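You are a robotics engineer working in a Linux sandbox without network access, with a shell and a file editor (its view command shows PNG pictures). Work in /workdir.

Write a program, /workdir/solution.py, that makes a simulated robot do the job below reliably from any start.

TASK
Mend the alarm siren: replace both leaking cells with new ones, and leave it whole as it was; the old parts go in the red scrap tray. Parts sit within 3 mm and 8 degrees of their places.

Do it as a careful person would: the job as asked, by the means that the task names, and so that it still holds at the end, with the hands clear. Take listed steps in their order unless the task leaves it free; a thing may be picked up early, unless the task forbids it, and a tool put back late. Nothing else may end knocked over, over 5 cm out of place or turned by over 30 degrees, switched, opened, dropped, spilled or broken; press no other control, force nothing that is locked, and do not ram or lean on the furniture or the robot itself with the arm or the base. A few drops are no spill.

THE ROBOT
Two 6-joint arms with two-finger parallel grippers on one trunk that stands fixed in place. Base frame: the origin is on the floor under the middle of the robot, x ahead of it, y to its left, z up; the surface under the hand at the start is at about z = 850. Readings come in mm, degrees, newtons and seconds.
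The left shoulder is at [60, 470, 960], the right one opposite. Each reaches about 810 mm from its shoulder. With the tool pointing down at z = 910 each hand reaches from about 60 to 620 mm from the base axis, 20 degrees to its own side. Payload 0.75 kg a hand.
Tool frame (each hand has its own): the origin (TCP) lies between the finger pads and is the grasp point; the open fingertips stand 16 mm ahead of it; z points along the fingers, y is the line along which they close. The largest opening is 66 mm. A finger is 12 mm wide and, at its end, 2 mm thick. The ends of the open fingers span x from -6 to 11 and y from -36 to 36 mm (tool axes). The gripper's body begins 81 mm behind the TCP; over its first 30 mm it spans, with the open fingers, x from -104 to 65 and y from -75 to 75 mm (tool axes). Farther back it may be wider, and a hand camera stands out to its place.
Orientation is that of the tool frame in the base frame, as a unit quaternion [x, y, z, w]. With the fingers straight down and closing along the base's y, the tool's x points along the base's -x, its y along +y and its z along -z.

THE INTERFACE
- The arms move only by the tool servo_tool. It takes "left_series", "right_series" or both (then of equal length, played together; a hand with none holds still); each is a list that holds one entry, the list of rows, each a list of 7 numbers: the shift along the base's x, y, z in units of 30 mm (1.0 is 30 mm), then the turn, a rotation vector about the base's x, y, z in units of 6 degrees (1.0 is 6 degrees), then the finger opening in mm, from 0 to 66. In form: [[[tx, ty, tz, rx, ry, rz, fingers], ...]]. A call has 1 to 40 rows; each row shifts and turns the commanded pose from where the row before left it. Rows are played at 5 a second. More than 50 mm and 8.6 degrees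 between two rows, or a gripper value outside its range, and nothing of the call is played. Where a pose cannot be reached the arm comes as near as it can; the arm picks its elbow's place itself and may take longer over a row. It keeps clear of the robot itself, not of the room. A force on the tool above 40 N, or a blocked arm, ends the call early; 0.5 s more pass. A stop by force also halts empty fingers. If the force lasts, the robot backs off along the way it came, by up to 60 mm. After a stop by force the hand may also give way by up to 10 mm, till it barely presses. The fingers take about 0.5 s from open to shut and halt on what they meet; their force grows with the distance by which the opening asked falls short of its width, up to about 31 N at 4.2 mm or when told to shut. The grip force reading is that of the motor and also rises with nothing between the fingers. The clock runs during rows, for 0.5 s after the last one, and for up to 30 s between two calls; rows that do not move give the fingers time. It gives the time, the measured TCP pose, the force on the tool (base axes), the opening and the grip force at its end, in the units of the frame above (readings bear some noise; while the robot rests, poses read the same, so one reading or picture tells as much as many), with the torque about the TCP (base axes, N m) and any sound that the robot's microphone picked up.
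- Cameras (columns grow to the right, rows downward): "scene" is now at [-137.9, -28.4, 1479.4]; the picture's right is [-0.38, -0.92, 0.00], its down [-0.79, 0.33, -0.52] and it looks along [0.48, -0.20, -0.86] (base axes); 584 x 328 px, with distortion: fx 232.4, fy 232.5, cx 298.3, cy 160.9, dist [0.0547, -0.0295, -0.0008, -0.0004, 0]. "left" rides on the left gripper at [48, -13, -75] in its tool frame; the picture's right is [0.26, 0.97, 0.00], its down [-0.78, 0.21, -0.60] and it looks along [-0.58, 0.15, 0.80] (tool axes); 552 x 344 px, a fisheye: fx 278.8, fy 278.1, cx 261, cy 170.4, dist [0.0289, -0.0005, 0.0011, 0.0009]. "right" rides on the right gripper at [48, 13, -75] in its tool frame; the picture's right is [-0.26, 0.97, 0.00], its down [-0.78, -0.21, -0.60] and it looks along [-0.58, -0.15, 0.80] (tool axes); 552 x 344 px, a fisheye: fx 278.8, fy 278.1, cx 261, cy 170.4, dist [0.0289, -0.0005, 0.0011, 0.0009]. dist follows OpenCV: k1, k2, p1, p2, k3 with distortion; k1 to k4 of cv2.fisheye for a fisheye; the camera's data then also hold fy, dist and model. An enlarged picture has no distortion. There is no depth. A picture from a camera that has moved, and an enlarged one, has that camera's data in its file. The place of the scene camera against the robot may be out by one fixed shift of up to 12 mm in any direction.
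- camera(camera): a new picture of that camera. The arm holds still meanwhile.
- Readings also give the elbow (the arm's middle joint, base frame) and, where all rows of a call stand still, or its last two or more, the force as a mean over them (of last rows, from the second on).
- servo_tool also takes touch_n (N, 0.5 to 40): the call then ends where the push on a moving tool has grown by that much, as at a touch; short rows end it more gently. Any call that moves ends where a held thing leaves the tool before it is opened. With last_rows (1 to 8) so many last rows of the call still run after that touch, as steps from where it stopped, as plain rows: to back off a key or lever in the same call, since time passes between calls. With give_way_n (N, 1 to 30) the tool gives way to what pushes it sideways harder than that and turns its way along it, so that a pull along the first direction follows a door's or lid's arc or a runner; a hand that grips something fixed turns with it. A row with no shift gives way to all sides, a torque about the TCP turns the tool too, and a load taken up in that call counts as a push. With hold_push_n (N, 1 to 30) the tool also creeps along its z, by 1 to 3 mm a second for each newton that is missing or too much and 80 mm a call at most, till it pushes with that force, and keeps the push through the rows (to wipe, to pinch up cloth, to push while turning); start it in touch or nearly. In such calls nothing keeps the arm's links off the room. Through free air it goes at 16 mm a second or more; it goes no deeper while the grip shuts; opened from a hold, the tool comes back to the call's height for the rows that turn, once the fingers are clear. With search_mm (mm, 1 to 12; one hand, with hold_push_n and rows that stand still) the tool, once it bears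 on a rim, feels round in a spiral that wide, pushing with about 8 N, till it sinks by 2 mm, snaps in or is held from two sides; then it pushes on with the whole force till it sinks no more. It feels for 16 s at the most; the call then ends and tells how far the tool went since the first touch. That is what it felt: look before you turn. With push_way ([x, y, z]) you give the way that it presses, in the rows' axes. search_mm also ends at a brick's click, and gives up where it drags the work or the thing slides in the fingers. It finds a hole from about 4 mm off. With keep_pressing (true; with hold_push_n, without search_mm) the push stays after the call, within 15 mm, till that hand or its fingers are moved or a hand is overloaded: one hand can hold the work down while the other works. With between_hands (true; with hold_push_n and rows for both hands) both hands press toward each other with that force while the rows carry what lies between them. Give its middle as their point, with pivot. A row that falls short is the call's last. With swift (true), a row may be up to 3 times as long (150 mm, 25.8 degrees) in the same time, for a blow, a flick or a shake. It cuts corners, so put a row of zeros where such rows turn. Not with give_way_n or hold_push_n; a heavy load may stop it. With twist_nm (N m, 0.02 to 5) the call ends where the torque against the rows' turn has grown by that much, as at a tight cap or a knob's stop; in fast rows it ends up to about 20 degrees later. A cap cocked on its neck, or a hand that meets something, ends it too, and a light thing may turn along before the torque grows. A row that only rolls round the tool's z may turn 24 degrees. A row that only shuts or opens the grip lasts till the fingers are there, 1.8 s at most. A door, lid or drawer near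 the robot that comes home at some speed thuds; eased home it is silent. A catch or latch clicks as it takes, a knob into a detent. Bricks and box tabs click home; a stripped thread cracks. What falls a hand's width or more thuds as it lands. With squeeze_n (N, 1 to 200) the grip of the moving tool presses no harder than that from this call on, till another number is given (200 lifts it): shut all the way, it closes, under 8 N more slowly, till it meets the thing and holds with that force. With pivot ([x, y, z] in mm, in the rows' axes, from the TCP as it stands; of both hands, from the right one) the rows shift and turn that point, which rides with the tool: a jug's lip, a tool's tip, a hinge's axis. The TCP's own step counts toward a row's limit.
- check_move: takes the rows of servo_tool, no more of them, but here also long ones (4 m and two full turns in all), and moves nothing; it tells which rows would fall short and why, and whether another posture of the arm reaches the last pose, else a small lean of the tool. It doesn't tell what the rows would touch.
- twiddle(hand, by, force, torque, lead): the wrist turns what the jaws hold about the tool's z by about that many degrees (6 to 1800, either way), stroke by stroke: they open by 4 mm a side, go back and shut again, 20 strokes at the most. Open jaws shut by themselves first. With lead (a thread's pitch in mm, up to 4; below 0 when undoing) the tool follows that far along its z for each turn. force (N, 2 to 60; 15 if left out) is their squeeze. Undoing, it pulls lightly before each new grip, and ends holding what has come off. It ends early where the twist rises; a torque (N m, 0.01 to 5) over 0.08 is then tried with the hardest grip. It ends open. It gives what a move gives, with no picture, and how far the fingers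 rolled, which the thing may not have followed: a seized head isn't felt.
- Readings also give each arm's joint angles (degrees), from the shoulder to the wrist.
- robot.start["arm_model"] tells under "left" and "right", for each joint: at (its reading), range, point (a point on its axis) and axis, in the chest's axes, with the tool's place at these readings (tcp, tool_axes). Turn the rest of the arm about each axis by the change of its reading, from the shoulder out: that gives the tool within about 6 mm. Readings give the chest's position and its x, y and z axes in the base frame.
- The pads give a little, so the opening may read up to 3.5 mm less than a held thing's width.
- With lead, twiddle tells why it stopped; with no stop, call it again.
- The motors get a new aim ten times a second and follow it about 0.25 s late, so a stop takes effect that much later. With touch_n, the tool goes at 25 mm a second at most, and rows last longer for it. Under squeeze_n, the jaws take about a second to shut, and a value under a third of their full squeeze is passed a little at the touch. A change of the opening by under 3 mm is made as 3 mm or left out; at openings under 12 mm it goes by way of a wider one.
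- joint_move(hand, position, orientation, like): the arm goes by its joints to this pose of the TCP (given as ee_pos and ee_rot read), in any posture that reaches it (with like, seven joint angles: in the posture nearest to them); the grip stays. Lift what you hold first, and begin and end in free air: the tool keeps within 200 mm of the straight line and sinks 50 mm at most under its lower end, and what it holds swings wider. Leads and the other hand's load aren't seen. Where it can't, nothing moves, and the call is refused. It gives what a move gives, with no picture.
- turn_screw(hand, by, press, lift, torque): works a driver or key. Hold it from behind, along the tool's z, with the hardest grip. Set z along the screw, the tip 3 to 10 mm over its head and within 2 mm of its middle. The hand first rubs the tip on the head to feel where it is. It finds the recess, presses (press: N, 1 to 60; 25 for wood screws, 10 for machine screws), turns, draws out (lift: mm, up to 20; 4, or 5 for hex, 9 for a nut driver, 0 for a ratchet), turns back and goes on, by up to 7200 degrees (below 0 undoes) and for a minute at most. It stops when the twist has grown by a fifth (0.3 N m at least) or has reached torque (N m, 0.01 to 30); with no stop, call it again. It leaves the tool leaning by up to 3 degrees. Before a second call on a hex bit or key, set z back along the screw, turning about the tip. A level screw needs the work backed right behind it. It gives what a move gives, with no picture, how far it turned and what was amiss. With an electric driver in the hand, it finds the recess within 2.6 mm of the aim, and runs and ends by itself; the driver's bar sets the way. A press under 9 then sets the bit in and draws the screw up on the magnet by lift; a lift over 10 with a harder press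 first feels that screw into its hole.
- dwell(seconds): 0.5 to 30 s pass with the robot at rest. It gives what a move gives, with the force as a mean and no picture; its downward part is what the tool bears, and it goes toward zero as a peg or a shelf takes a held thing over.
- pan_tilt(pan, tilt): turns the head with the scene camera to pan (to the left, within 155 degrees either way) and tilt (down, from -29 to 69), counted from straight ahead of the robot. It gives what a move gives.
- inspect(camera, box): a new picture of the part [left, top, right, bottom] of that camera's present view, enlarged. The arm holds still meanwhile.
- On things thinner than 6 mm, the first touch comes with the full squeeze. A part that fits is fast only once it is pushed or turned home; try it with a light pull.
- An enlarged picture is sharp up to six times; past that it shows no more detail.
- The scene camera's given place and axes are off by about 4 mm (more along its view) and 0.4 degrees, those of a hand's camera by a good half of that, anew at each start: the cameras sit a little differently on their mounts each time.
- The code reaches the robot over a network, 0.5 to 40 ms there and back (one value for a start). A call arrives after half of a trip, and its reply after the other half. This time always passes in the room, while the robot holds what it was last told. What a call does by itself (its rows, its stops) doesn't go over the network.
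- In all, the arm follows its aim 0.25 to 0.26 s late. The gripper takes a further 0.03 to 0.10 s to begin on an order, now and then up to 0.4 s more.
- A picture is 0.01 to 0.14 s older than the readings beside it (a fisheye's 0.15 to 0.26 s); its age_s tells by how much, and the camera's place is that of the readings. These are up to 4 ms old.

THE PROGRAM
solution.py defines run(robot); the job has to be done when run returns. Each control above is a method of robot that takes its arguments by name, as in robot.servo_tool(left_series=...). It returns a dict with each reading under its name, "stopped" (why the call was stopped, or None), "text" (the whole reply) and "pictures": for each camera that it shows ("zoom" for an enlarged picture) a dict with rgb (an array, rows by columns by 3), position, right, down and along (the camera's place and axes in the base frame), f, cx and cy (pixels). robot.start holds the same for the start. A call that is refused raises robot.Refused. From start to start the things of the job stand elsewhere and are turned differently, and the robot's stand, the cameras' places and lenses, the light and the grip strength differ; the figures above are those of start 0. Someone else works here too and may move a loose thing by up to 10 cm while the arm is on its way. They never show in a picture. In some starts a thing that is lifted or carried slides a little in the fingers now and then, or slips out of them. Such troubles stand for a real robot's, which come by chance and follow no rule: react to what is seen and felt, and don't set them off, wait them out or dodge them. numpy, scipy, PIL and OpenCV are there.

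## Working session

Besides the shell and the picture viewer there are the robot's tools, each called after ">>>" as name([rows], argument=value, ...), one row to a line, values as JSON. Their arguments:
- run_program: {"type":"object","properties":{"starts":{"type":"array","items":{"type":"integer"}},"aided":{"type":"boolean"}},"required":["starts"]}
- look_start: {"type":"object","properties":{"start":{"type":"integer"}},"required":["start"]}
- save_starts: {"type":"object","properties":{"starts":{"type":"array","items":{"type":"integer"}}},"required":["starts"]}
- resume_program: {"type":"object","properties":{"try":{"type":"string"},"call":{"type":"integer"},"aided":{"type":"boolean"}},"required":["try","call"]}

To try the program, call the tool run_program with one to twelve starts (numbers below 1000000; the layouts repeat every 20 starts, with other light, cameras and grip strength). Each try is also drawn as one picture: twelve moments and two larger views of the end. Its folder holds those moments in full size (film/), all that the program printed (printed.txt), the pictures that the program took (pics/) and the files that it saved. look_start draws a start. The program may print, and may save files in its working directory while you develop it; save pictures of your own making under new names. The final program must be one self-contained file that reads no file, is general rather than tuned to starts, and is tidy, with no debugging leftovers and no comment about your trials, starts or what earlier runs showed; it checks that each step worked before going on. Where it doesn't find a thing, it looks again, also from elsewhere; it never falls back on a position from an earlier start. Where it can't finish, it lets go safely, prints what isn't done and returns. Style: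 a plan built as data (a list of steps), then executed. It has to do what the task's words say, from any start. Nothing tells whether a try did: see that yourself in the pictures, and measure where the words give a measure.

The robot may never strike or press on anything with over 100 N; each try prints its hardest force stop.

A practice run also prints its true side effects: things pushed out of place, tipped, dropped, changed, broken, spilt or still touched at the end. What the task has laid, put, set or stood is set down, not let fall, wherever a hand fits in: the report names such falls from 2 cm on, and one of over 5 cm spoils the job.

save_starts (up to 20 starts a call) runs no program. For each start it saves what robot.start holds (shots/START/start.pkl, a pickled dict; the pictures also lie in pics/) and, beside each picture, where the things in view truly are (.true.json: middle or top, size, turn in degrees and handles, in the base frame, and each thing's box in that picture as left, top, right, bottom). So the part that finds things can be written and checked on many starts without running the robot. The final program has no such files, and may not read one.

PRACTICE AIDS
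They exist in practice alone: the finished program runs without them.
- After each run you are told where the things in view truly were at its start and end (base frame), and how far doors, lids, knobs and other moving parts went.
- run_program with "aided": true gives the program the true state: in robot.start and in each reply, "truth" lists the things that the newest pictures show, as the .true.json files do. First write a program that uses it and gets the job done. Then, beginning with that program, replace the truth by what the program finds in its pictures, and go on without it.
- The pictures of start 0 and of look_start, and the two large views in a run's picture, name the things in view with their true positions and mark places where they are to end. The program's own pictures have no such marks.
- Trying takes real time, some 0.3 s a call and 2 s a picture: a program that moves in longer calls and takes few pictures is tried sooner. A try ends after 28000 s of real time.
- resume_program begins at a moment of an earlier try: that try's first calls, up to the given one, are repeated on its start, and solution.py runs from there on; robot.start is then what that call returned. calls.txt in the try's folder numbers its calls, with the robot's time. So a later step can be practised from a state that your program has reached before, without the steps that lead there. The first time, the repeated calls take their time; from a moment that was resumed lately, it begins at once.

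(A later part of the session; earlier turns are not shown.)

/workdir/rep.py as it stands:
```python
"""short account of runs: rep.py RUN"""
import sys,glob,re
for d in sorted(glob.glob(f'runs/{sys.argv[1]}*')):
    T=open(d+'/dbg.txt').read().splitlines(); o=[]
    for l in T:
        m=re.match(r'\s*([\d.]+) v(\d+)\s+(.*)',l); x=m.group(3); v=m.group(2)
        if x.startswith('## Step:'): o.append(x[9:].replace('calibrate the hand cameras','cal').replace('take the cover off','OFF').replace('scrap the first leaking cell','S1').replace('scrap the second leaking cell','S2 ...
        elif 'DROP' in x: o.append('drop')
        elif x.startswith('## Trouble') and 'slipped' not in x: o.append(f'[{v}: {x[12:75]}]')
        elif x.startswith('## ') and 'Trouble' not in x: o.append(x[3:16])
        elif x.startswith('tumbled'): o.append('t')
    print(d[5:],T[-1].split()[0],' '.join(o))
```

>>> run_program(starts=[205,206,207,210,211,212,214,215,216,218,219,229])

```text
start 205: the program ran to its end; ended at 350 s after 274 calls; force stops 0; side effects: none; picture: runs/019_start205/film.png
truly, at the start (base frame, mm): new green cell middle [292.0, -215.0, 870.0], turned -90.0 degrees; new green cell middle [348.0, -215.0, 870.0], turned -90.0 degrees; siren cover middle [317.0, -80.0, 887.0], turned -90.0 degrees; red scrap tray top [337.0, 105.0, 862.0], turned -90.0 degrees; red scrap tray middle [337.0, 105.0, 869.0], turned -90.0 degrees; alarm siren base middle [317.0, -77.0, 870.0], turned -90.0 degrees; narrow blue kit board middle [325.0, -90.0, 858.0], turned -90.0 degrees; pliers middle [513.0, -158.0, 858.0], turned -70.0 degrees; preheater dial middle [511.0, -6.0, 874.0], turned to 0.0 degrees (shut 0.0, open 240.0); preheater power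 key middle [520.0, -50.0, 876.0], slid to -0.0 (shut 0.0, open 2.0); iron cord middle [576.0, -354.0, 856.0]; board preheater middle [600.0, 40.0, 875.0], turned -90.0 degrees; soldering iron middle [701.0, -265.0, 891.0], turned -90.0 degrees; flux brush middle [598.0, -452.0, 854.0], turned 2.0 degrees; glass dish middle [670.0, -155.0, 857.0], turned -90.0 degrees; lacquer brush middle [598.0, -472.0, 854.0], turned 2.0 degrees
truly, at the end (base frame, mm): new green cell middle [303.0, -100.0, 875.0], turned -89.0 degrees; new green cell middle [331.0, -100.0, 875.0], turned -89.0 degrees; siren cover middle [317.0, -82.0, 887.0], turned -89.0 degrees; leaking cell middle [362.0, 106.0, 869.0], turned -90.0 degrees; leaking cell middle [314.0, 108.0, 869.0], turned -91.0 degrees; red scrap tray top [338.0, 105.0, 862.0], turned -90.0 degrees; red scrap tray middle [338.0, 105.0, 869.0], turned -90.0 degrees; narrow blue kit board middle [325.0, -90.0, 858.0], turned -90.0 degrees; alarm siren base middle [317.0, -79.0, 870.0], turned -89.0 degrees; pliers middle [513.0, -158.0, 858.0], turned -70.0 degrees; preheater power key middle [520.0, -50.0, 876.0], slid to -0.0 (shut 0.0, open 2.0); preheater dial middle [511.0, -6.0, 874.0], turned to 0.0 degrees (shut 0.0, open 240.0); iron cord middle [576.0, -354.0, 856.0]; board preheater middle [600.0, 40.0, 875.0], turned -90.0 degrees; preheater plug middle [690.0, 247.0, 901.0], turned -90.0 degrees; preheater cord middle [667.0, 181.0, 872.0]
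truly, parts that move: preheater dial turns from 0 (shut) to 240 (open) degrees: 0 at the start, 0 to 0 on the way, 0 at the end; preheater power key slides from 0 (shut) to 2 (open) mm: -0 at the start, -0 to -0 on the way, -0 at the end
350 The siren is mended and the leaking cells are in the tray.

start 206: the program ran to its end; ended at 505 s after 378 calls; force stops 1, the hardest at 40 N; side effects: al base is still touched; al cell1 is still touched; picture: runs/019_start206/film.png
truly, at the start (base frame, mm): new green cell middle [292.0, -165.0, 870.0], turned -90.0 degrees; new green cell middle [348.0, -165.0, 870.0], turned -90.0 degrees; siren cover middle [317.0, -30.0, 887.0], turned -90.0 degrees; red scrap tray top [337.0, 155.0, 862.0], turned -90.0 degrees; red scrap tray middle [337.0, 155.0, 869.0], turned -90.0 degrees; alarm siren base middle [317.0, -27.0, 870.0], turned -90.0 degrees; narrow blue kit board middle [325.0, -40.0, 858.0], turned -90.0 degrees; pliers middle [513.0, -109.0, 858.0], turned -70.0 degrees; preheater dial middle [511.0, 44.0, 874.0], turned to 0.0 degrees (shut 0.0, open 240.0); preheater power key middle [520.0, 0.0, 876.0], slid to -0.0 (shut 0.0, open 2.0); iron cord middle [576.0, -304.0, 856.0]; board preheater middle [600.0, 90.0, 875.0], turned -90.0 degrees; siren leaflet middle [350.0, -532.0, 983.0], turned -93.0 degrees; soldering iron middle [701.0, -215.0, 891.0], turned -90.0 degrees; glass dish middle [670.0, -105.0, 857.0], turned -90.0 degrees; flux brush middle [598.0, -402.0, 854.0], turned 2.0 degrees
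truly, at the end (base frame, mm): new green cell middle [275.0, -41.0, 865.0], turned -100.0 degrees; new green cell middle [324.0, -55.0, 876.0], turned -100.0 degrees; siren cover middle [395.0, -32.0, 875.0], turned -91.0 degrees; leaking cell middle [364.0, 154.0, 869.0], turned -89.0 degrees; leaking cell middle [313.0, 156.0, 869.0], turned -89.0 degrees; red scrap tray top [337.0, 155.0, 862.0], turned -90.0 degrees; alarm siren base middle [314.0, -32.0, 870.0], turned -100.0 degrees; narrow blue kit board middle [325.0, -40.0, 858.0], turned -90.0 degrees; red scrap tray middle [337.0, 155.0, 869.0], turned -90.0 degrees; pliers middle [513.0, -109.0, 858.0], turned -70.0 degrees; preheater power key middle [520.0, 0.0, 876.0], slid to -0.0 (shut 0.0, open 2.0); preheater dial middle [511.0, 44.0, 874.0], turned to 0.0 degrees (shut 0.0, open 240.0); board preheater middle [600.0, 90.0, 875.0], turned -90.0 degrees; iron cord middle [576.0, -304.0, 856.0]; glass dish middle [670.0, -105.0, 857.0], turned -90.0 degrees; preheater plug middle [690.0, 297.0, 901.0], turned -90.0 degrees
truly, parts that move: preheater dial turns from 0 (shut) to 240 (open) degrees: 0 at the start, 0 to 0 on the way, 0 at the end; preheater power key slides from 0 (shut) to 2 (open) mm: -0 at the start, -0 to -0 on the way, -0 at the end
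132 Trouble: the leaking cell is not where it was
340 Trouble: the right arm was stopped: stopped in row 3 (right hand): the force on the tool passed its limit at 40 N (the readings are from after the stop); the commanded pose is now the measured one
374 Trouble: the right hand did not get hold of the new cell
394 Trouble: the right hand did not get hold of the new cell
423 Trouble: the right hand did not get hold of the new cell
451 Trouble: the right hand did not get hold of the new cell
477 Trouble: the right hand did not get hold of the new cell
505 Trouble: the right hand did not get hold of the new cell

start 207: the program ran to its end; ended at 459 s after 363 calls; force stops 0; side effects: none; picture: runs/019_start207/film.png
truly, at the start (base frame, mm): new green cell middle [292.0, -165.0, 870.0], turned -90.0 degrees; new green cell middle [348.0, -165.0, 870.0], turned -90.0 degrees; siren cover middle [317.0, -30.0, 887.0], turned -90.0 degrees; red scrap tray top [337.0, 155.0, 862.0], turned -90.0 degrees; alarm siren base middle [317.0, -27.0, 870.0], turned -90.0 degrees; red scrap tray middle [337.0, 155.0, 869.0], turned -90.0 degrees; narrow blue kit board middle [325.0, -40.0, 858.0], turned -90.0 degrees; preheater dial middle [511.0, 44.0, 874.0], turned to 0.0 degrees (shut 0.0, open 240.0); preheater power key middle [520.0, 0.0, 876.0], slid to -0.0 (shut 0.0, open 2.0); pliers middle [513.0, -108.0, 858.0], turned -70.0 degrees; board preheater middle [600.0, 90.0, 875.0], turned -90.0 degrees; siren leaflet middle [339.0, -554.0, 983.0], turned -92.0 degrees; iron cord middle [576.0, -304.0, 856.0]
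truly, at the end (base frame, mm): new green cell middle [304.0, -47.0, 875.0], turned -90.0 degrees; new green cell middle [332.0, -47.0, 876.0], turned -90.0 degrees; siren cover middle [319.0, -29.0, 887.0], turned -91.0 degrees; leaking cell middle [360.0, 156.0, 869.0], turned -90.0 degrees; leaking cell middle [311.0, 155.0, 869.0], turned -89.0 degrees; red scrap tray top [337.0, 155.0, 862.0], turned -90.0 degrees; red scrap tray middle [337.0, 155.0, 869.0], turned -90.0 degrees; narrow blue kit board middle [325.0, -40.0, 858.0], turned -90.0 degrees; alarm siren base middle [319.0, -26.0, 870.0], turned -90.0 degrees; pliers middle [513.0, -108.0, 858.0], turned -70.0 degrees; preheater power key middle [520.0, 0.0, 876.0], slid to -0.0 (shut 0.0, open 2.0); preheater dial middle [511.0, 44.0, 874.0], turned to 0.0 degrees (shut 0.0, open 240.0); iron cord middle [576.0, -304.0, 856.0]; board preheater middle [600.0, 90.0, 875.0], turned -90.0 degrees; preheater plug middle [690.0, 297.0, 901.0], turned -90.0 degrees; preheater cord middle [667.0, 231.0, 872.0]
truly, parts that move: preheater dial turns from 0 (shut) to 240 (open) degrees: 0 at the start, 0 to 0 on the way, 0 at the end; preheater power key slides from 0 (shut) to 2 (open) mm: -0 at the start, -0 to -0 on the way, -0 at the end
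95 Trouble: the right hand did not get hold of the leaking cell
300 Trouble: the open siren is not where it was
459 The siren is mended and the leaking cells are in the tray.

start 210: the program ran to its end; ended at 391 s after 303 calls; force stops 0; side effects: none; picture: runs/019_start210/film.png
truly, at the start (base frame, mm): new green cell middle [292.0, -165.0, 870.0], turned -90.0 degrees; new green cell middle [348.0, -165.0, 870.0], turned -90.0 degrees; siren cover middle [317.0, -30.0, 887.0], turned -90.0 degrees; red scrap tray top [337.0, 155.0, 862.0], turned -90.0 degrees; alarm siren base middle [317.0, -27.0, 870.0], turned -90.0 degrees; red scrap tray middle [337.0, 155.0, 869.0], turned -90.0 degrees; narrow blue kit board middle [325.0, -40.0, 858.0], turned -90.0 degrees; pliers middle [513.0, -109.0, 858.0], turned -70.0 degrees; iron cord middle [576.0, -304.0, 856.0]; preheater dial middle [511.0, 44.0, 874.0], turned to 0.0 degrees (shut 0.0, open 240.0); preheater power key middle [520.0, 0.0, 876.0], slid to -0.0 (shut 0.0, open 2.0); flux brush middle [598.0, -402.0, 854.0], turned 2.0 degrees; soldering iron middle [701.0, -215.0, 891.0], turned -90.0 degrees; lacquer brush middle [598.0, -422.0, 854.0], turned 2.0 degrees; board preheater middle [600.0, 90.0, 875.0], turned -90.0 degrees; glass dish middle [670.0, -105.0, 857.0], turned -90.0 degrees
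truly, at the end (base frame, mm): new green cell middle [308.0, -47.0, 876.0], turned -90.0 degrees; new green cell middle [336.0, -47.0, 875.0], turned -90.0 degrees; siren cover middle [321.0, -29.0, 887.0], turned -90.0 degrees; leaking cell middle [363.0, 154.0, 869.0], turned -90.0 degrees; leaking cell middle [313.0, 154.0, 869.0], turned -90.0 degrees; red scrap tray top [337.0, 155.0, 862.0], turned -90.0 degrees; red scrap tray middle [337.0, 155.0, 869.0], turned -90.0 degrees; narrow blue kit board middle [325.0, -40.0, 858.0], turned -90.0 degrees; alarm siren base middle [321.0, -26.0, 870.0], turned -90.0 degrees; pliers middle [513.0, -109.0, 858.0], turned -70.0 degrees; preheater power key middle [520.0, 0.0, 876.0], slid to -0.0 (shut 0.0, open 2.0); preheater dial middle [511.0, 44.0, 874.0], turned to 0.0 degrees (shut 0.0, open 240.0); iron cord middle [576.0, -304.0, 856.0]; board preheater middle [600.0, 90.0, 875.0], turned -90.0 degrees; preheater plug middle [690.0, 297.0, 901.0], turned -90.0 degrees; preheater cord middle [667.0, 231.0, 872.0]
truly, parts that move: preheater dial turns from 0 (shut) to 240 (open) degrees: 0 at the start, 0 to 0 on the way, 0 at the end; preheater power key slides from 0 (shut) to 2 (open) mm: -0 at the start, -0 to -0 on the way, -0 at the end
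391 The siren is mended and the leaking cells are in the tray.

start 211: the program ran to its end; ended at 378 s after 291 calls; force stops 0; side effects: none; picture: runs/019_start211/film.png
truly, at the start (base frame, mm): new green cell middle [292.0, -165.0, 870.0], turned -90.0 degrees; new green cell middle [348.0, -165.0, 870.0], turned -90.0 degrees; siren cover middle [317.0, -30.0, 887.0], turned -90.0 degrees; red scrap tray top [337.0, 155.0, 862.0], turned -90.0 degrees; red scrap tray middle [337.0, 155.0, 869.0], turned -90.0 degrees; alarm siren base middle [317.0, -27.0, 870.0], turned -90.0 degrees; narrow blue kit board middle [325.0, -40.0, 858.0], turned -90.0 degrees; pliers middle [513.0, -108.0, 858.0], turned -70.0 degrees; preheater dial middle [511.0, 44.0, 874.0], turned to 0.0 degrees (shut 0.0, open 240.0); preheater power key middle [520.0, 0.0, 876.0], slid to -0.0 (shut 0.0, open 2.0); iron cord middle [576.0, -304.0, 856.0]; board preheater middle [600.0, 90.0, 875.0], turned -90.0 degrees; soldering iron middle [701.0, -215.0, 891.0], turned -90.0 degrees; glass dish middle [670.0, -105.0, 857.0], turned -90.0 degrees; flux brush middle [598.0, -402.0, 854.0], turned 2.0 degrees; lacquer brush middle [598.0, -422.0, 854.0], turned 2.0 degrees
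truly, at the end (base frame, mm): new green cell middle [303.0, -48.0, 875.0], turned -91.0 degrees; new green cell middle [331.0, -48.0, 876.0], turned -91.0 degrees; siren cover middle [318.0, -31.0, 887.0], turned -91.0 degrees; leaking cell middle [361.0, 156.0, 869.0], turned -90.0 degrees; leaking cell middle [311.0, 157.0, 869.0], turned -89.0 degrees; red scrap tray top [337.0, 155.0, 862.0], turned -90.0 degrees; red scrap tray middle [337.0, 155.0, 869.0], turned -90.0 degrees; narrow blue kit board middle [325.0, -40.0, 858.0], turned -90.0 degrees; alarm siren base middle [318.0, -28.0, 870.0], turned -91.0 degrees; pliers middle [513.0, -108.0, 858.0], turned -70.0 degrees; preheater power key middle [520.0, 0.0, 876.0], slid to -0.0 (shut 0.0, open 2.0); preheater dial middle [511.0, 44.0, 874.0], turned to 0.0 degrees (shut 0.0, open 240.0); iron cord middle [576.0, -304.0, 856.0]; board preheater middle [600.0, 90.0, 875.0], turned -90.0 degrees; preheater plug middle [690.0, 297.0, 901.0], turned -90.0 degrees; preheater cord middle [667.0, 231.0, 872.0]
truly, parts that move: preheater dial turns from 0 (shut) to 240 (open) degrees: 0 at the start, 0 to 0 on the way, 0 at the end; preheater power key slides from 0 (shut) to 2 (open) mm: -0 at the start, -0 to -0 on the way, -0 at the end
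378 The siren is mended and the leaking cells are in the tray.

start 212: the program ran to its end; ended at 344 s after 263 calls; force stops 0; side effects: none; picture: runs/019_start212/film.png
truly, at the start (base frame, mm): new green cell middle [292.0, -215.0, 870.0], turned -90.0 degrees; new green cell middle [348.0, -215.0, 870.0], turned -90.0 degrees; siren cover middle [317.0, -80.0, 887.0], turned -90.0 degrees; red scrap tray top [337.0, 105.0, 862.0], turned -90.0 degrees; alarm siren base middle [317.0, -77.0, 870.0], turned -90.0 degrees; red scrap tray middle [337.0, 105.0, 869.0], turned -90.0 degrees; narrow blue kit board middle [325.0, -90.0, 858.0], turned -90.0 degrees; preheater dial middle [511.0, -6.0, 874.0], turned to 0.0 degrees (shut 0.0, open 240.0); preheater power key middle [520.0, -50.0, 876.0], slid to -0.0 (shut 0.0, open 2.0); pliers middle [513.0, -158.0, 858.0], turned -70.0 degrees; board preheater middle [600.0, 40.0, 875.0], turned -90.0 degrees; siren leaflet middle [336.0, -614.0, 983.0], turned -93.0 degrees; iron cord middle [576.0, -354.0, 856.0]; flux brush middle [598.0, -452.0, 854.0], turned 2.0 degrees; lacquer brush middle [598.0, -472.0, 854.0], turned 2.0 degrees; soldering iron middle [701.0, -265.0, 891.0], turned -90.0 degrees
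truly, at the end (base frame, mm): new green cell middle [305.0, -96.0, 875.0], turned -92.0 degrees; new green cell middle [333.0, -97.0, 876.0], turned -92.0 degrees; siren cover middle [320.0, -80.0, 887.0], turned -92.0 degrees; leaking cell middle [362.0, 106.0, 869.0], turned -89.0 degrees; leaking cell middle [311.0, 105.0, 869.0], turned -90.0 degrees; red scrap tray top [337.0, 105.0, 862.0], turned -90.0 degrees; red scrap tray middle [337.0, 105.0, 869.0], turned -90.0 degrees; narrow blue kit board middle [325.0, -90.0, 858.0], turned -90.0 degrees; alarm siren base middle [320.0, -77.0, 870.0], turned -92.0 degrees; pliers middle [513.0, -158.0, 858.0], turned -70.0 degrees; preheater power key middle [520.0, -50.0, 876.0], slid to -0.0 (shut 0.0, open 2.0); preheater dial middle [511.0, -6.0, 874.0], turned to 0.0 degrees (shut 0.0, open 240.0); iron cord middle [576.0, -354.0, 856.0]; board preheater middle [600.0, 40.0, 875.0], turned -90.0 degrees; preheater plug middle [690.0, 247.0, 901.0], turned -90.0 degrees; preheater cord middle [667.0, 181.0, 872.0]
truly, parts that move: preheater dial turns from 0 (shut) to 240 (open) degrees: 0 at the start, 0 to 0 on the way, 0 at the end; preheater power key slides from 0 (shut) to 2 (open) mm: -0 at the start, -0 to -0 on the way, -0 at the end
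344 The siren is mended and the leaking cells are in the tray.

start 214: the program ran to its end; ended at 409 s after 311 calls; force stops 0; side effects: none; picture: runs/019_start214/film.png
truly, at the start (base frame, mm): new green cell middle [292.0, -65.0, 870.0], turned -90.0 degrees; new green cell middle [348.0, -65.0, 870.0], turned -90.0 degrees; siren cover middle [317.0, 70.0, 887.0], turned -90.0 degrees; red scrap tray top [337.0, 255.0, 862.0], turned -90.0 degrees; narrow blue kit board middle [325.0, 60.0, 858.0], turned -90.0 degrees; alarm siren base middle [317.0, 73.0, 870.0], turned -90.0 degrees; red scrap tray middle [337.0, 255.0, 869.0], turned -90.0 degrees; pliers middle [513.0, -9.0, 858.0], turned -70.0 degrees; preheater dial middle [511.0, 144.0, 874.0], turned to 0.0 degrees (shut 0.0, open 240.0); preheater power key middle [520.0, 100.0, 876.0], slid to -0.0 (shut 0.0, open 2.0); board preheater middle [600.0, 190.0, 875.0], turned -90.0 degrees; iron cord middle [576.0, -204.0, 856.0]; soldering iron middle [701.0, -115.0, 891.0], turned -90.0 degrees; flux brush middle [598.0, -302.0, 854.0], turned 2.0 degrees; glass dish middle [670.0, -5.0, 857.0], turned -90.0 degrees
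truly, at the end (base frame, mm): new green cell middle [304.0, 53.0, 876.0], turned -91.0 degrees; new green cell middle [332.0, 53.0, 876.0], turned -91.0 degrees; siren cover middle [318.0, 71.0, 887.0], turned -91.0 degrees; leaking cell middle [362.0, 254.0, 869.0], turned -89.0 degrees; leaking cell middle [312.0, 255.0, 869.0], turned -89.0 degrees; red scrap tray top [338.0, 255.0, 862.0], turned -90.0 degrees; red scrap tray middle [338.0, 255.0, 869.0], turned -90.0 degrees; narrow blue kit board middle [325.0, 60.0, 858.0], turned -90.0 degrees; alarm siren base middle [318.0, 74.0, 870.0], turned -91.0 degrees; pliers middle [513.0, -9.0, 858.0], turned -70.0 degrees; preheater power key middle [520.0, 100.0, 876.0], slid to -0.0 (shut 0.0, open 2.0); preheater dial middle [511.0, 144.0, 874.0], turned to 0.0 degrees (shut 0.0, open 240.0); iron cord middle [576.0, -204.0, 856.0]; board preheater middle [600.0, 190.0, 875.0], turned -90.0 degrees; preheater plug middle [690.0, 397.0, 901.0], turned -90.0 degrees; preheater cord middle [667.0, 331.0, 872.0]
truly, parts that move: preheater dial turns from 0 (shut) to 240 (open) degrees: 0 at the start, 0 to 0 on the way, 0 at the end; preheater power key slides from 0 (shut) to 2 (open) mm: -0 at the start, -0 to -0 on the way, -0 at the end
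409 The siren is mended and the leaking cells are in the tray.

start 215: the program ran to its end; ended at 459 s after 343 calls; force stops 1, the hardest at 40 N; side effects: none; picture: runs/019_start215/film.png
truly, at the start (base frame, mm): new green cell middle [292.0, -165.0, 870.0], turned -90.0 degrees; new green cell middle [348.0, -165.0, 870.0], turned -90.0 degrees; siren cover middle [317.0, -30.0, 887.0], turned -90.0 degrees; red scrap tray top [337.0, 155.0, 862.0], turned -90.0 degrees; alarm siren base middle [317.0, -27.0, 870.0], turned -90.0 degrees; red scrap tray middle [337.0, 155.0, 869.0], turned -90.0 degrees; narrow blue kit board middle [325.0, -40.0, 858.0], turned -90.0 degrees; preheater dial middle [511.0, 44.0, 874.0], turned to 0.0 degrees (shut 0.0, open 240.0); preheater power key middle [520.0, 0.0, 876.0], slid to -0.0 (shut 0.0, open 2.0); pliers middle [513.0, -109.0, 858.0], turned -70.0 degrees; board preheater middle [600.0, 90.0, 875.0], turned -90.0 degrees; iron cord middle [576.0, -304.0, 856.0]; soldering iron middle [701.0, -215.0, 891.0], turned -90.0 degrees; glass dish middle [670.0, -105.0, 857.0], turned -90.0 degrees
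truly, at the end (base frame, mm): new green cell middle [303.0, -49.0, 876.0], turned -90.0 degrees; new green cell middle [331.0, -49.0, 875.0], turned -90.0 degrees; siren cover middle [253.0, -233.0, 875.0], turned 120.0 degrees; leaking cell middle [363.0, 155.0, 869.0], turned -89.0 degrees; leaking cell middle [315.0, 154.0, 869.0], turned -89.0 degrees; red scrap tray top [338.0, 154.0, 862.0], turned -90.0 degrees; red scrap tray middle [338.0, 154.0, 869.0], turned -90.0 degrees; narrow blue kit board middle [325.0, -40.0, 858.0], turned -90.0 degrees; alarm siren base middle [317.0, -29.0, 870.0], turned -90.0 degrees; pliers middle [513.0, -109.0, 858.0], turned -70.0 degrees; preheater power key middle [520.0, 0.0, 876.0], slid to -0.0 (shut 0.0, open 2.0); preheater dial middle [511.0, 44.0, 874.0], turned to 0.0 degrees (shut 0.0, open 240.0); iron cord middle [576.0, -304.0, 856.0]; board preheater middle [600.0, 90.0, 875.0], turned -90.0 degrees; preheater plug middle [690.0, 297.0, 901.0], turned -90.0 degrees; preheater cord middle [667.0, 231.0, 872.0]
truly, parts that move: preheater dial turns from 0 (shut) to 240 (open) degrees: 0 at the start, 0 to 0 on the way, 0 at the end; preheater power key slides from 0 (shut) to 2 (open) mm: -0 at the start, -0 to -0 on the way, -0 at the end
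389 Trouble: the right arm was stopped: stopped in row 3 (right hand): the force on the tool passed its limit at 40 N (the readings are from after the stop); the commanded pose is now the measured one
444 Trouble: the right arm was stopped: stopped in row 5 (right hand): the held thing left the tool; the commanded pose is now the measured one
457 Trouble: no hand can bring the cover to its place
457 Trouble: no hand can bring the cover to its place
457 Trouble: no hand can bring the cover to its place
457 Trouble: no hand can bring the cover to its place
457 Trouble: no hand can bring the cover to its place
457 Trouble: no hand can bring the cover to its place

start 216: the program ran to its end; ended at 386 s after 301 calls; force stops 0; side effects: none; picture: runs/019_start216/film.png
truly, at the start (base frame, mm): new green cell middle [292.0, -165.0, 870.0], turned -90.0 degrees; new green cell middle [348.0, -165.0, 870.0], turned -90.0 degrees; siren cover middle [317.0, -30.0, 887.0], turned -90.0 degrees; red scrap tray top [337.0, 155.0, 862.0], turned -90.0 degrees; red scrap tray middle [337.0, 155.0, 869.0], turned -90.0 degrees; alarm siren base middle [317.0, -27.0, 870.0], turned -90.0 degrees; narrow blue kit board middle [325.0, -40.0, 858.0], turned -90.0 degrees; preheater dial middle [511.0, 44.0, 874.0], turned to 0.0 degrees (shut 0.0, open 240.0); pliers middle [513.0, -109.0, 858.0], turned -70.0 degrees; preheater power key middle [520.0, 0.0, 876.0], slid to -0.0 (shut 0.0, open 2.0); iron cord middle [576.0, -304.0, 856.0]; board preheater middle [600.0, 90.0, 875.0], turned -90.0 degrees; flux brush middle [598.0, -402.0, 854.0], turned 2.0 degrees; lacquer brush middle [598.0, -422.0, 854.0], turned 2.0 degrees; soldering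 iron middle [701.0, -215.0, 891.0], turned -90.0 degrees; siren leaflet middle [322.0, -627.0, 983.0], turned -91.0 degrees
truly, at the end (base frame, mm): new green cell middle [301.0, -48.0, 876.0], turned -90.0 degrees; new green cell middle [329.0, -48.0, 875.0], turned -90.0 degrees; siren cover middle [315.0, -30.0, 887.0], turned -90.0 degrees; leaking cell middle [359.0, 155.0, 869.0], turned -91.0 degrees; leaking cell middle [310.0, 155.0, 869.0], turned -90.0 degrees; red scrap tray top [338.0, 155.0, 862.0], turned -90.0 degrees; red scrap tray middle [338.0, 155.0, 869.0], turned -90.0 degrees; narrow blue kit board middle [325.0, -40.0, 858.0], turned -90.0 degrees; alarm siren base middle [315.0, -27.0, 870.0], turned -90.0 degrees; pliers middle [513.0, -109.0, 858.0], turned -70.0 degrees; preheater power key middle [520.0, 0.0, 876.0], slid to -0.0 (shut 0.0, open 2.0); preheater dial middle [511.0, 44.0, 874.0], turned to 0.0 degrees (shut 0.0, open 240.0); iron cord middle [576.0, -304.0, 856.0]; board preheater middle [600.0, 90.0, 875.0], turned -90.0 degrees; preheater plug middle [690.0, 297.0, 901.0], turned -90.0 degrees; preheater cord middle [667.0, 231.0, 872.0]
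truly, parts that move: preheater dial turns from 0 (shut) to 240 (open) degrees: 0 at the start, 0 to 0 on the way, 0 at the end; preheater power key slides from 0 (shut) to 2 (open) mm: -0 at the start, -0 to -0 on the way, -0 at the end
386 The siren is mended and the leaking cells are in the tray.

start 218: the program ran to its end; ended at 401 s after 308 calls; force stops 0; side effects: none; picture: runs/019_start218/film.png
truly, at the start (base frame, mm): new green cell middle [342.0, -215.0, 870.0], turned -90.0 degrees; new green cell middle [398.0, -215.0, 870.0], turned -90.0 degrees; siren cover middle [367.0, -80.0, 887.0], turned -90.0 degrees; red scrap tray top [387.0, 105.0, 862.0], turned -90.0 degrees; alarm siren base middle [367.0, -77.0, 870.0], turned -90.0 degrees; red scrap tray middle [387.0, 105.0, 869.0], turned -90.0 degrees; narrow blue kit board middle [375.0, -90.0, 858.0], turned -90.0 degrees; preheater dial middle [561.0, -6.0, 874.0], turned to 0.0 degrees (shut 0.0, open 240.0); preheater power key middle [570.0, -50.0, 876.0], slid to -0.0 (shut 0.0, open 2.0); pliers middle [563.0, -159.0, 858.0], turned -70.0 degrees; board preheater middle [650.0, 40.0, 875.0], turned -90.0 degrees; siren leaflet middle [411.0, -578.0, 983.0], turned -91.0 degrees
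truly, at the end (base frame, mm): new green cell middle [356.0, -98.0, 875.0], turned -91.0 degrees; new green cell middle [384.0, -98.0, 875.0], turned -91.0 degrees; siren cover middle [370.0, -80.0, 887.0], turned -91.0 degrees; leaking cell middle [413.0, 104.0, 869.0], turned -89.0 degrees; leaking cell middle [363.0, 106.0, 869.0], turned -89.0 degrees; red scrap tray top [388.0, 105.0, 862.0], turned -90.0 degrees; red scrap tray middle [388.0, 105.0, 869.0], turned -90.0 degrees; narrow blue kit board middle [375.0, -90.0, 858.0], turned -90.0 degrees; alarm siren base middle [370.0, -77.0, 870.0], turned -91.0 degrees; pliers middle [563.0, -159.0, 858.0], turned -70.0 degrees; preheater power key middle [570.0, -50.0, 876.0], slid to -0.0 (shut 0.0, open 2.0); preheater dial middle [561.0, -6.0, 874.0], turned to 0.0 degrees (shut 0.0, open 240.0); iron cord middle [625.0, -354.0, 856.0]; board preheater middle [650.0, 40.0, 875.0], turned -90.0 degrees; siren leaflet middle [411.0, -578.0, 983.0], turned -91.0 degrees; preheater plug middle [740.0, 247.0, 901.0], turned -90.0 degrees
truly, parts that move: preheater dial turns from 0 (shut) to 240 (open) degrees: 0 at the start, 0 to 0 on the way, 0 at the end; preheater power key slides from 0 (shut) to 2 (open) mm: -0 at the start, -0 to -0 on the way, -0 at the end
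401 The siren is mended and the leaking cells are in the tray.

start 219: the program ran to its end; ended at 393 s after 305 calls; force stops 0; side effects: none; picture: runs/019_start219/film.png
truly, at the start (base frame, mm): new green cell middle [292.0, -165.0, 870.0], turned -90.0 degrees; new green cell middle [348.0, -165.0, 870.0], turned -90.0 degrees; siren cover middle [317.0, -30.0, 887.0], turned -90.0 degrees; red scrap tray top [337.0, 155.0, 862.0], turned -90.0 degrees; red scrap tray middle [337.0, 155.0, 869.0], turned -90.0 degrees; alarm siren base middle [317.0, -27.0, 870.0], turned -90.0 degrees; narrow blue kit board middle [325.0, -40.0, 858.0], turned -90.0 degrees; preheater dial middle [511.0, 44.0, 874.0], turned to 0.0 degrees (shut 0.0, open 240.0); preheater power key middle [520.0, 0.0, 876.0], slid to -0.0 (shut 0.0, open 2.0); pliers middle [513.0, -109.0, 858.0], turned -70.0 degrees; board preheater middle [600.0, 90.0, 875.0], turned -90.0 degrees; siren leaflet middle [355.0, -539.0, 983.0], turned -96.0 degrees; iron cord middle [576.0, -304.0, 856.0]; flux brush middle [598.0, -402.0, 854.0], turned 2.0 degrees; soldering iron middle [701.0, -215.0, 891.0], turned -90.0 degrees
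truly, at the end (base frame, mm): new green cell middle [302.0, -47.0, 875.0], turned -92.0 degrees; new green cell middle [330.0, -48.0, 876.0], turned -92.0 degrees; siren cover middle [317.0, -30.0, 887.0], turned -92.0 degrees; leaking cell middle [358.0, 156.0, 869.0], turned -90.0 degrees; leaking cell middle [309.0, 156.0, 869.0], turned -89.0 degrees; red scrap tray top [335.0, 155.0, 862.0], turned -90.0 degrees; red scrap tray middle [335.0, 155.0, 869.0], turned -90.0 degrees; narrow blue kit board middle [325.0, -40.0, 858.0], turned -90.0 degrees; alarm siren base middle [317.0, -27.0, 870.0], turned -92.0 degrees; pliers middle [513.0, -109.0, 858.0], turned -70.0 degrees; preheater power key middle [520.0, 0.0, 876.0], slid to -0.0 (shut 0.0, open 2.0); preheater dial middle [511.0, 44.0, 874.0], turned to 0.0 degrees (shut 0.0, open 240.0); iron cord middle [576.0, -304.0, 856.0]; board preheater middle [600.0, 90.0, 875.0], turned -90.0 degrees; preheater plug middle [690.0, 297.0, 901.0], turned -90.0 degrees; preheater cord middle [667.0, 231.0, 872.0]
truly, parts that move: preheater dial turns from 0 (shut) to 240 (open) degrees: 0 at the start, 0 to 0 on the way, 0 at the end; preheater power key slides from 0 (shut) to 2 (open) mm: -0 at the start, -0 to -0 on the way, -0 at the end
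393 The siren is mended and the leaking cells are in the tray.

start 229: the program ran to its end; ended at 364 s after 289 calls; force stops 0; side effects: none; picture: runs/019_start229/film.png
truly, at the start (base frame, mm): new green cell middle [392.0, -265.0, 870.0], turned -90.0 degrees; new green cell middle [448.0, -265.0, 870.0], turned -90.0 degrees; siren cover middle [417.0, -130.0, 887.0], turned -90.0 degrees; red scrap tray top [437.0, 55.0, 862.0], turned -90.0 degrees; red scrap tray middle [437.0, 55.0, 869.0], turned -90.0 degrees; alarm siren base middle [417.0, -127.0, 870.0], turned -90.0 degrees; narrow blue kit board middle [425.0, -140.0, 858.0], turned -90.0 degrees; preheater dial middle [611.0, -56.0, 874.0], turned to 0.0 degrees (shut 0.0, open 240.0); preheater power key middle [620.0, -100.0, 876.0], slid to -0.0 (shut 0.0, open 2.0); pliers middle [613.0, -208.0, 858.0], turned -70.0 degrees
truly, at the end (base frame, mm): new green cell middle [405.0, -147.0, 875.0], turned -92.0 degrees; siren cover middle [420.0, -129.0, 887.0], turned -91.0 degrees; leaking cell middle [463.0, 55.0, 869.0], turned -90.0 degrees; leaking cell middle [410.0, 60.0, 869.0], turned -90.0 degrees; red scrap tray top [437.0, 55.0, 862.0], turned -90.0 degrees; red scrap tray middle [437.0, 55.0, 869.0], turned -90.0 degrees; narrow blue kit board middle [425.0, -140.0, 858.0], turned -90.0 degrees; alarm siren base middle [420.0, -126.0, 870.0], turned -92.0 degrees; pliers middle [613.0, -208.0, 858.0], turned -70.0 degrees; preheater power key middle [620.0, -100.0, 876.0], slid to -0.0 (shut 0.0, open 2.0); preheater dial middle [611.0, -56.0, 874.0], turned to 0.0 degrees (shut 0.0, open 240.0); iron cord middle [676.0, -404.0, 856.0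]; board preheater middle [700.0, -10.0, 875.0], turned -90.0 degrees; preheater plug middle [790.0, 197.0, 901.0], turned -90.0 degrees; preheater cord middle [767.0, 131.0, 872.0]; soldering iron middle [801.0, -315.0, 891.0], turned -90.0 degrees
truly, parts that move: preheater dial turns from 0 (shut) to 240 (open) degrees: 0 at the start, 0 to 0 on the way, 0 at the end; preheater power key slides from 0 (shut) to 2 (open) mm: -0 at the start, -0 to -0 on the way, -0 at the end
184 Trouble: the leaking cell is not where it was
364 The siren is mended and the leaking cells are in the tray.
```

```bash
cd /workdir && python rep.py 019; grep -n "##" runs/019_start206/dbg.txt | head -20; awk '$1>=300 && $1<=378' runs/019_start206/dbg.txt | cut -c1-190
```

```text
019_start205 349.6 cal@1 OFF@6 t S1@13 S2@20 S2@26 F1@31 F2@37 ON@43 The siren is 
019_start206 505.2 cal@1 OFF@6 S1@12 S1@18 [19: the leaking cell is not where it was] S1@20 S2@25 S2@31 F1@36 F2@42 [47: the right arm was stopped: stopped in row 3 (right hand): the f] F2@49 [51: the right hand did not get hold of the new cell] F2@52 [54: the right hand did not get hold of the new cell] F2@55 [57: the right hand did not get hold of the new cell] F2@58 [60: the right hand did not get hold of the new cell] F2@61 [63: the right hand did not get hold of the new cell] F2@64 [66: the right hand did not get hold of the new cell]
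019_start207 459.0 cal@1 OFF@6 S1@12 [16: the right hand did not get hold of the leaking cell] S1@17 S1@23 S2@28 S2@34 F1@39 [43: the open siren is not where it was] F1@45 F2@51 ON@57 The siren is 
019_start210 390.8 cal@1 OFF@6 S1@12 S1@18 S2@23 S2@29 F1@34 F2@40 ON@46 The siren is 
019_start211 378.0 cal@1 OFF@6 S1@12 S1@18 S2@23 S2@29 F1@34 F2@40 ON@46 The siren is 
019_start212 343.6 cal@1 OFF@6 S1@12 S2@19 S2@25 F1@30 F2@36 ON@42 The siren is 
019_start214 409.2 cal@1 OFF@6 S1@12 S1@18 S2@23 S2@29 F1@34 F2@40 ON@46 The siren is 
019_start215 456.6 cal@1 OFF@6 S1@12 S1@18 S2@23 S2@29 F1@34 F2@40 ON@46 [53: the right arm was stopped: stopped in row 3 (right hand): the f] ON@55 [59: the right arm was stopped: stopped in row 5 (right hand): the h] ON@60 [60: no hand can bring the cover to its place] ON@61 [61: no hand can bring the cover to its place] ON@62 [62: no hand can bring the cover to its place] ON@63 [63: no hand can bring the cover to its place] ON@64 [64: no hand can bring the cover to its place] ON@65 [65: no hand can bring the cover to its place]
019_start216 385.6 cal@1 OFF@9 S1@15 S1@21 S2@26 S2@32 F1@37 F2@43 ON@49 The siren is 
019_start218 401.2 cal@1 OFF@6 S1@12 S1@18 S2@23 S2@29 F1@34 F2@40 ON@46 The siren is 
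019_start219 393.0 cal@1 OFF@7 S1@13 S1@19 S2@24 S2@30 F1@35 F2@41 ON@47 The siren is 
019_start229 363.8 cal@1 OFF@6 S1@12 S2@19 S2@25 [27: the leaking cell is not where it was] S2@28 F1@33 F2@39 ON@45 The siren is 
4:   8.7 v1   ## Step: calibrate the hand cameras
12:  23.1 v6   ## Step: take the cover off
53:  71.5 v12  ## Step: scrap the first leaking cell
101: 128.0 v18  ## Step: scrap the first leaking cell
104: 132.1 v19  ## Trouble: the leaking cell is not where it was
107: 135.2 v20  ## Step: scrap the first leaking cell
133: 167.0 v25  ## Step: scrap the second leaking cell
177: 220.0 v31  ## Step: scrap the second leaking cell
203: 252.4 v36  ## Step: fit the rear new cell
245: 301.4 v42  ## Step: fit the front new cell
282: 340.5 v47  ## Trouble: the right arm was stopped: stopped in row 3 (right hand): the force on the tool passed its limit at 40 N (the readings are from after the stop); the commanded pose is now the measured one
293: 359.7 v49  ## Step: fit the front new cell
306: 373.7 v51  ## Trouble: the right hand did not get hold of the new cell
311: 380.8 v52  ## Step: fit the front new cell
323: 393.7 v54  ## Trouble: the right hand did not get hold of the new cell
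328: 400.8 v55  ## Step: fit the front new cell
344: 422.7 v57  ## Trouble: the right hand did not get hold of the new cell
350: 430.9 v58  ## Step: fit the front new cell
364: 450.6 v60  ## Trouble: the right hand did not get hold of the new cell
369: 457.7 v61  ## Step: fit the front new cell
 301.4 v41      mv r tips [130.   0. 240.] miss [ 2.   0.8  2.   1.2 -1.7 -0.5] push None F [4.  3.  2.7] gap 20.1
 301.4 v42   bench [336.4, -41.0, 863.2] open True siren [-8, -4, 0] cover [-7, 71, -1] tray [-194, 11, -2] old [[-194, 40, 5], [-196, -12, 5]] new [[10, 10, 0], [127, -32, -2]]
 301.4 v42  ## Step: fit the front new cell
 308.1 v42      mv r tips [137.8 -32.4  91.1] miss [ 3.2 -3.  -2.2 -2.5  1.2 -0.2] push None F [3.2 4.8 0.1] gap 24.1
 308.1 v43   sight new cell (26,) 0.97 [-0.9, -0.7, 0.3, -0.0, 0.3, 1.9]
 309.7 v43      mv r tips [125.6 -32.7  31.8] miss [ 1.6 -1.6 -1.1 -0.3 -0.2  0.2] push None F [ 0.  -0.6  0.8] gap 24.1
 310.8 v43      mv r tips [125.6 -32.7  31.8] miss [-0.  -0.7 -0.4 -0.1 -0.1  0.3] push None F [-1.9 -4.   0. ] gap 24.1
 310.8 v44   sight new cell (0,) 1.0 [0.7, 1.0, 0.5, 0.0, -0.7, -0.2]
 312.0 v44      mv r tips [126.3 -31.7  32.3] miss [-1.3  1.   1.5  0.4  0.5  0.3] push None F [ 0.2  1.1 -2.4] gap 24.1
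 313.1 v44      mv r tips [126.3 -31.7  32.3] miss [ 2.1 -0.4 -0.1 -0.  -0.1  0.1] push None F [0.4 0.3 1.5] gap 24.1
 314.2 v44      mv r tips [126.3 -31.7  32.3] miss [-0.1  0.2 -0.4 -0.  -0.1  0.1] push None F [-2.6 -4.6 -0. ] gap 24.1
 315.3 v44      mv r tips [126.3 -31.7  22.3] miss [ 0.3 -0.   0.4 -0.   0.   0.1] push None F [0.5 0.4 1.3] gap 24.1
 316.4 v44      mv r tips [126.3 -31.7  17.3] miss [ 1.  -0.4 -1.5 -0.2 -0.3  0.1] push None F [ 0.3 -0.2  1. ] gap 24.1
 317.6 v44      mv r tips [126.3 -31.7  12.3] miss [ 0.3 -0.4  0.9 -0.3 -0.2  0.2] push None F [-0.2 -1.   1.8] gap 24.1
 318.7 v44      mv r tips [126.3 -31.7   8.3] miss [-1.3 -0.1  0.5 -0.1 -0.   0.3] push None F [ 0.5 -0.1  1.6] gap 24.1
 320.0 v44    shut right 12.9 33.2
 321.5 v44      mv r tips [125.1 -31.9  43.9] miss [-0.6  0.4 -0.8  0.1  0.1 -0.1] push None F [ 0.5  0.2 -2.7] gap 12.9
 321.5 v45   sight new cell () 0.99 [0.1, -0.2, -0.4, 0.0, 0.1, 0.7]
 323.3 v45      mv r tips [ 75.5 -24.6  43.6] miss [ 1.1 -0.7 -1.4 -0.1 -0.1  0.4] push None F [-2.6 -5.2 -0.6] gap 12.9
 325.0 v45      mv r tips [ 26.4 -17.7  44.1] miss [-0.4 -0.7 -1.5  0.2 -0.1 -0. ] push None F [-3.3 -6.8 -0.8] gap 12.9
 325.0 v46   sight new cell () 0.74 [0.0, -0.3, 0.5, -0.0, -0.0, 1.4]
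 325.0 v46   sight open siren (30,) 0.91 [0.0, 0.2, -0.3, -1.3, -0.0, 0.1]
 325.0 v46    error right [ 9.69 -4.21  6.14  1.61 -0.73 -0.73]
 326.2 v46      mv r tips [  8.4 -17.2  33.6] miss [-0.4 -0.4 -0.6  0.2  0.1 -0.1] push None F [-3.1 -5.9 -0.6] gap 12.9
 326.2 v47   sight new cell () 0.55 [0.1, 0.1, -0.3, 0.0, -0.1, -0.2]
 326.2 v47   sight open siren (0,) 0.93 [-1.3, -0.7, -0.5, 0.4, 0.3, 0.1]
 326.2 v47    error right [10.71 -5.27  6.8   1.35 -0.35 -0.79]
 327.4 v47      mv r tips [  8.3 -17.3  30. ] miss [ 0.7 -0.9 -2.2 -0.3 -0.3 -0.1] push None F [4.5 8.2 0. ] gap 12.9
 328.6 v47      mv r tips [  8.3 -17.3  30. ] miss [-1.  -0.7 -0.1 -0.1  0.1 -0.1] push None F [-0.1 -0.2 -2.4] gap 12.9
 329.7 v47      mv r tips [  8.3 -17.3  30. ] miss [-0.4  0.1  0.3  0.2 -0.1 -0.2] push None F [ 2.8  4.7 -0.8] gap 12.9
 330.8 v47      mv r tips [  8.3 -17.3  26. ] miss [-0.8 -1.3  1.4 -0.2  0.2 -0.2] push None F [ 2.2  4.7 -0.7] gap 12.9
 331.9 v47      mv r tips [  8.3 -17.3  22. ] miss [-0.7 -0.8  2.9 -0.   0.1  0. ] push None F [0.3 4.3 7.7] gap 13.2
 333.6 v47      mv r tips [  8.3 -17.3  14. ] miss [-0.2 -0.3  7.7  0.2  0.3  0.1] push 0 F [ 0.6  4.  13.5] gap 13.2
 334.7 v47      mv r tips [  8.3 -17.3  14. ] miss [-0.2 -0.4  7.1  0.2  0.3  0.2] push -3 F [-1.2  0.1 13.7] gap 13.2
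 335.9 v47      mv r tips [  8.3 -17.3  14. ] miss [-0.1 -0.4  5.6  0.2  0.3  0.2] push -6 F [-2.7 -3.3 16.7] gap 12.9
 337.0 v47      mv r tips [  8.3 -17.3  14. ] miss [-0.2 -0.3  5.5  0.1 -0.   0.1] push -9 F [-5.1 -7.8 18.9] gap 12.9
 338.1 v47      mv r tips [  8.3 -17.3  14. ] miss [-0.1 -0.2  5.4  0.1  0.2  0.1] push -12 F [-2.6 -1.7 25.6] gap 12.9
 339.2 v47      mv r tips [  8.3 -17.3  14. ] miss [-0.1 -0.2  5.2  0.1  0.2  0.2] push -15 F [-3.6 -3.3 27.7] gap 12.9
 340.5 v47      mv r tips [  8.3 -17.3  14. ] miss [ 0.1 -0.5 -5.9 -0.2 -0.2  0.2] push -18 F [-1.   0.6 27.3] gap 10.6
 340.5 v47  ## Trouble: the right arm was stopped: stopped in row 3 (right hand): the force on the tool passed its limit at 40 N (the readings are from after the stop); the commanded pose is
 342.1 v48      mv r tips [  8.5 -17.8  44.1] miss [-1.   4.3 -4.7  1.2  0.1 -0.1] push None F [ 0.6  1.2 -4.9] gap 10.6
 343.6 v48      mv r tips [  8.6 -57.7  44. ] miss [-2.1 -0.9  1.4  1.2 -0.4  0.1] push None F [ 3.8  9.  -0.1] gap 10.6
 344.9 v48      mv r tips [  8.6 -57.7  18. ] miss [ 2.4 -0.   3.   0.3 -0.2  0.2] push None F [0.4 1.  1.4] gap 10.6
 346.0 v48      mv r tips [  8.6 -57.7  18. ] miss [-1.   0.2  4.1  0.3  0.4  0.1] push None F [-3.1 -6.9 -0.1] gap 10.6
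 347.1 v48      mv r tips [  8.6 -57.7  18. ] miss [-0.1  0.3  1.8  0.2  0.1  0.1] push None F [-0.4 -0.2  0.9] gap 10.6
 349.0 v48      mv r tips [  8.6 -57.7   3. ] miss [ 0.5 -0.3 -0.2 -0.1 -0.   0.2] push -2 F [0.2 0.9 3.5] gap 10.6
 350.1 v48      mv r tips [  9.1 -58.    2.8] miss [ 0.4  0.2  0.  -0.1 -0.1 -0.1] push 0 F [-0.7 -1.1  1.5] gap 10.6
 353.6 v48      mv r tips [  9.  -59.9  64.9] miss [-0.8  2.4 -1.1 -0.1 -0.2 -0.2] push None F [-0.5  0.8 -2.5] gap 23.4
 359.7 v48      mv r tips [130.   0. 240.] miss [-0.9  0.5  2.2 -1.6 -2.4 -0.2] push None F [3.9 3.5 2.6] gap 23.4
 359.7 v49   bench [336.5, -41.0, 863.2] open True siren [-2, -12, -11] cover [-7, 71, -1] tray [-195, 11, 0] old [[-194, 40, 5], [-196, -12, 5]] new [[18, -1, -11], [6, -61, -2]]
 359.7 v49  ## Step: fit the front new cell
 363.0 v49      mv r tips [ -5.2 -60.5  91.1] miss [ 6.4 -0.9  2.5 -0.2  0.1  0. ] push None F [-0.8 -1.8  0.9] gap 23.4
 363.0 v50   sight new cell (26,) 1.0 [6.4, 2.9, -6.4, 0.0, -0.9, 1.3]
 364.6 v50      mv r tips [ 12.7 -58.2  25.1] miss [ 4.8 -3.5 -2.1 -0.4 -0.6 -0.2] push None F [-0.2  0.7  2. ] gap 23.4
 365.7 v50      mv r tips [ 12.7 -58.2  25.1] miss [-0.   0.5  1.1  0.4 -0.  -0. ] push None F [-2.8 -3.5  0.7] gap 23.4
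 365.7 v51   sight new cell (0,) 1.0 [0.9, -1.0, 0.6, 0.0, 0.1, 0.6]
 366.8 v51      mv r tips [ 13.5 -59.2  25.7] miss [-0.6  1.5 -0.4  0.2 -0.   0. ] push None F [-0.7  0.3  1.4] gap 23.4
 367.9 v51      mv r tips [ 13.5 -59.2  25.7] miss [ 0.3  1.2 -0.7  0.  -0.3  0.2] push None F [ 0.5  1.6 -1.6] gap 23.4
 369.1 v51      mv r tips [ 13.5 -59.2  15.7] miss [-0.9  1.7  0.1  0.2 -0.  -0.1] push None F [0.5 0.6 1.7] gap 23.4
 370.2 v51      mv r tips [ 13.5 -59.2  15.7] miss [ 0.2  0.8 -0.5 -0.1 -0.3  0.1] push None F [ 2.1  3.4 -1.8] gap 23.4
 371.3 v51      mv r tips [ 13.5 -59.2  10.7] miss [ 0.6  1.   2.5  0.2 -0.   0.1] push None F [ 0.7 -1.1  5.8] gap 23.8
 372.4 v51      mv r tips [ 13.5 -59.2   5.7] miss [0.4 1.3 7.4 0.2 0.2 0.1] push None F [-0.7 -4.9 13. ] gap 23.1
 373.7 v51    shut right 0.0 24.4
 373.7 v51  ## Trouble: the right hand did not get hold of the new cell
 374.8 v51      mv r tips [ 11.1 -55.8  15. ] miss [-0.3 -0.  -0.  -0.   0.2 -0.2] push 0 F [ 0.8 -1.  10.3] gap 0.0
```

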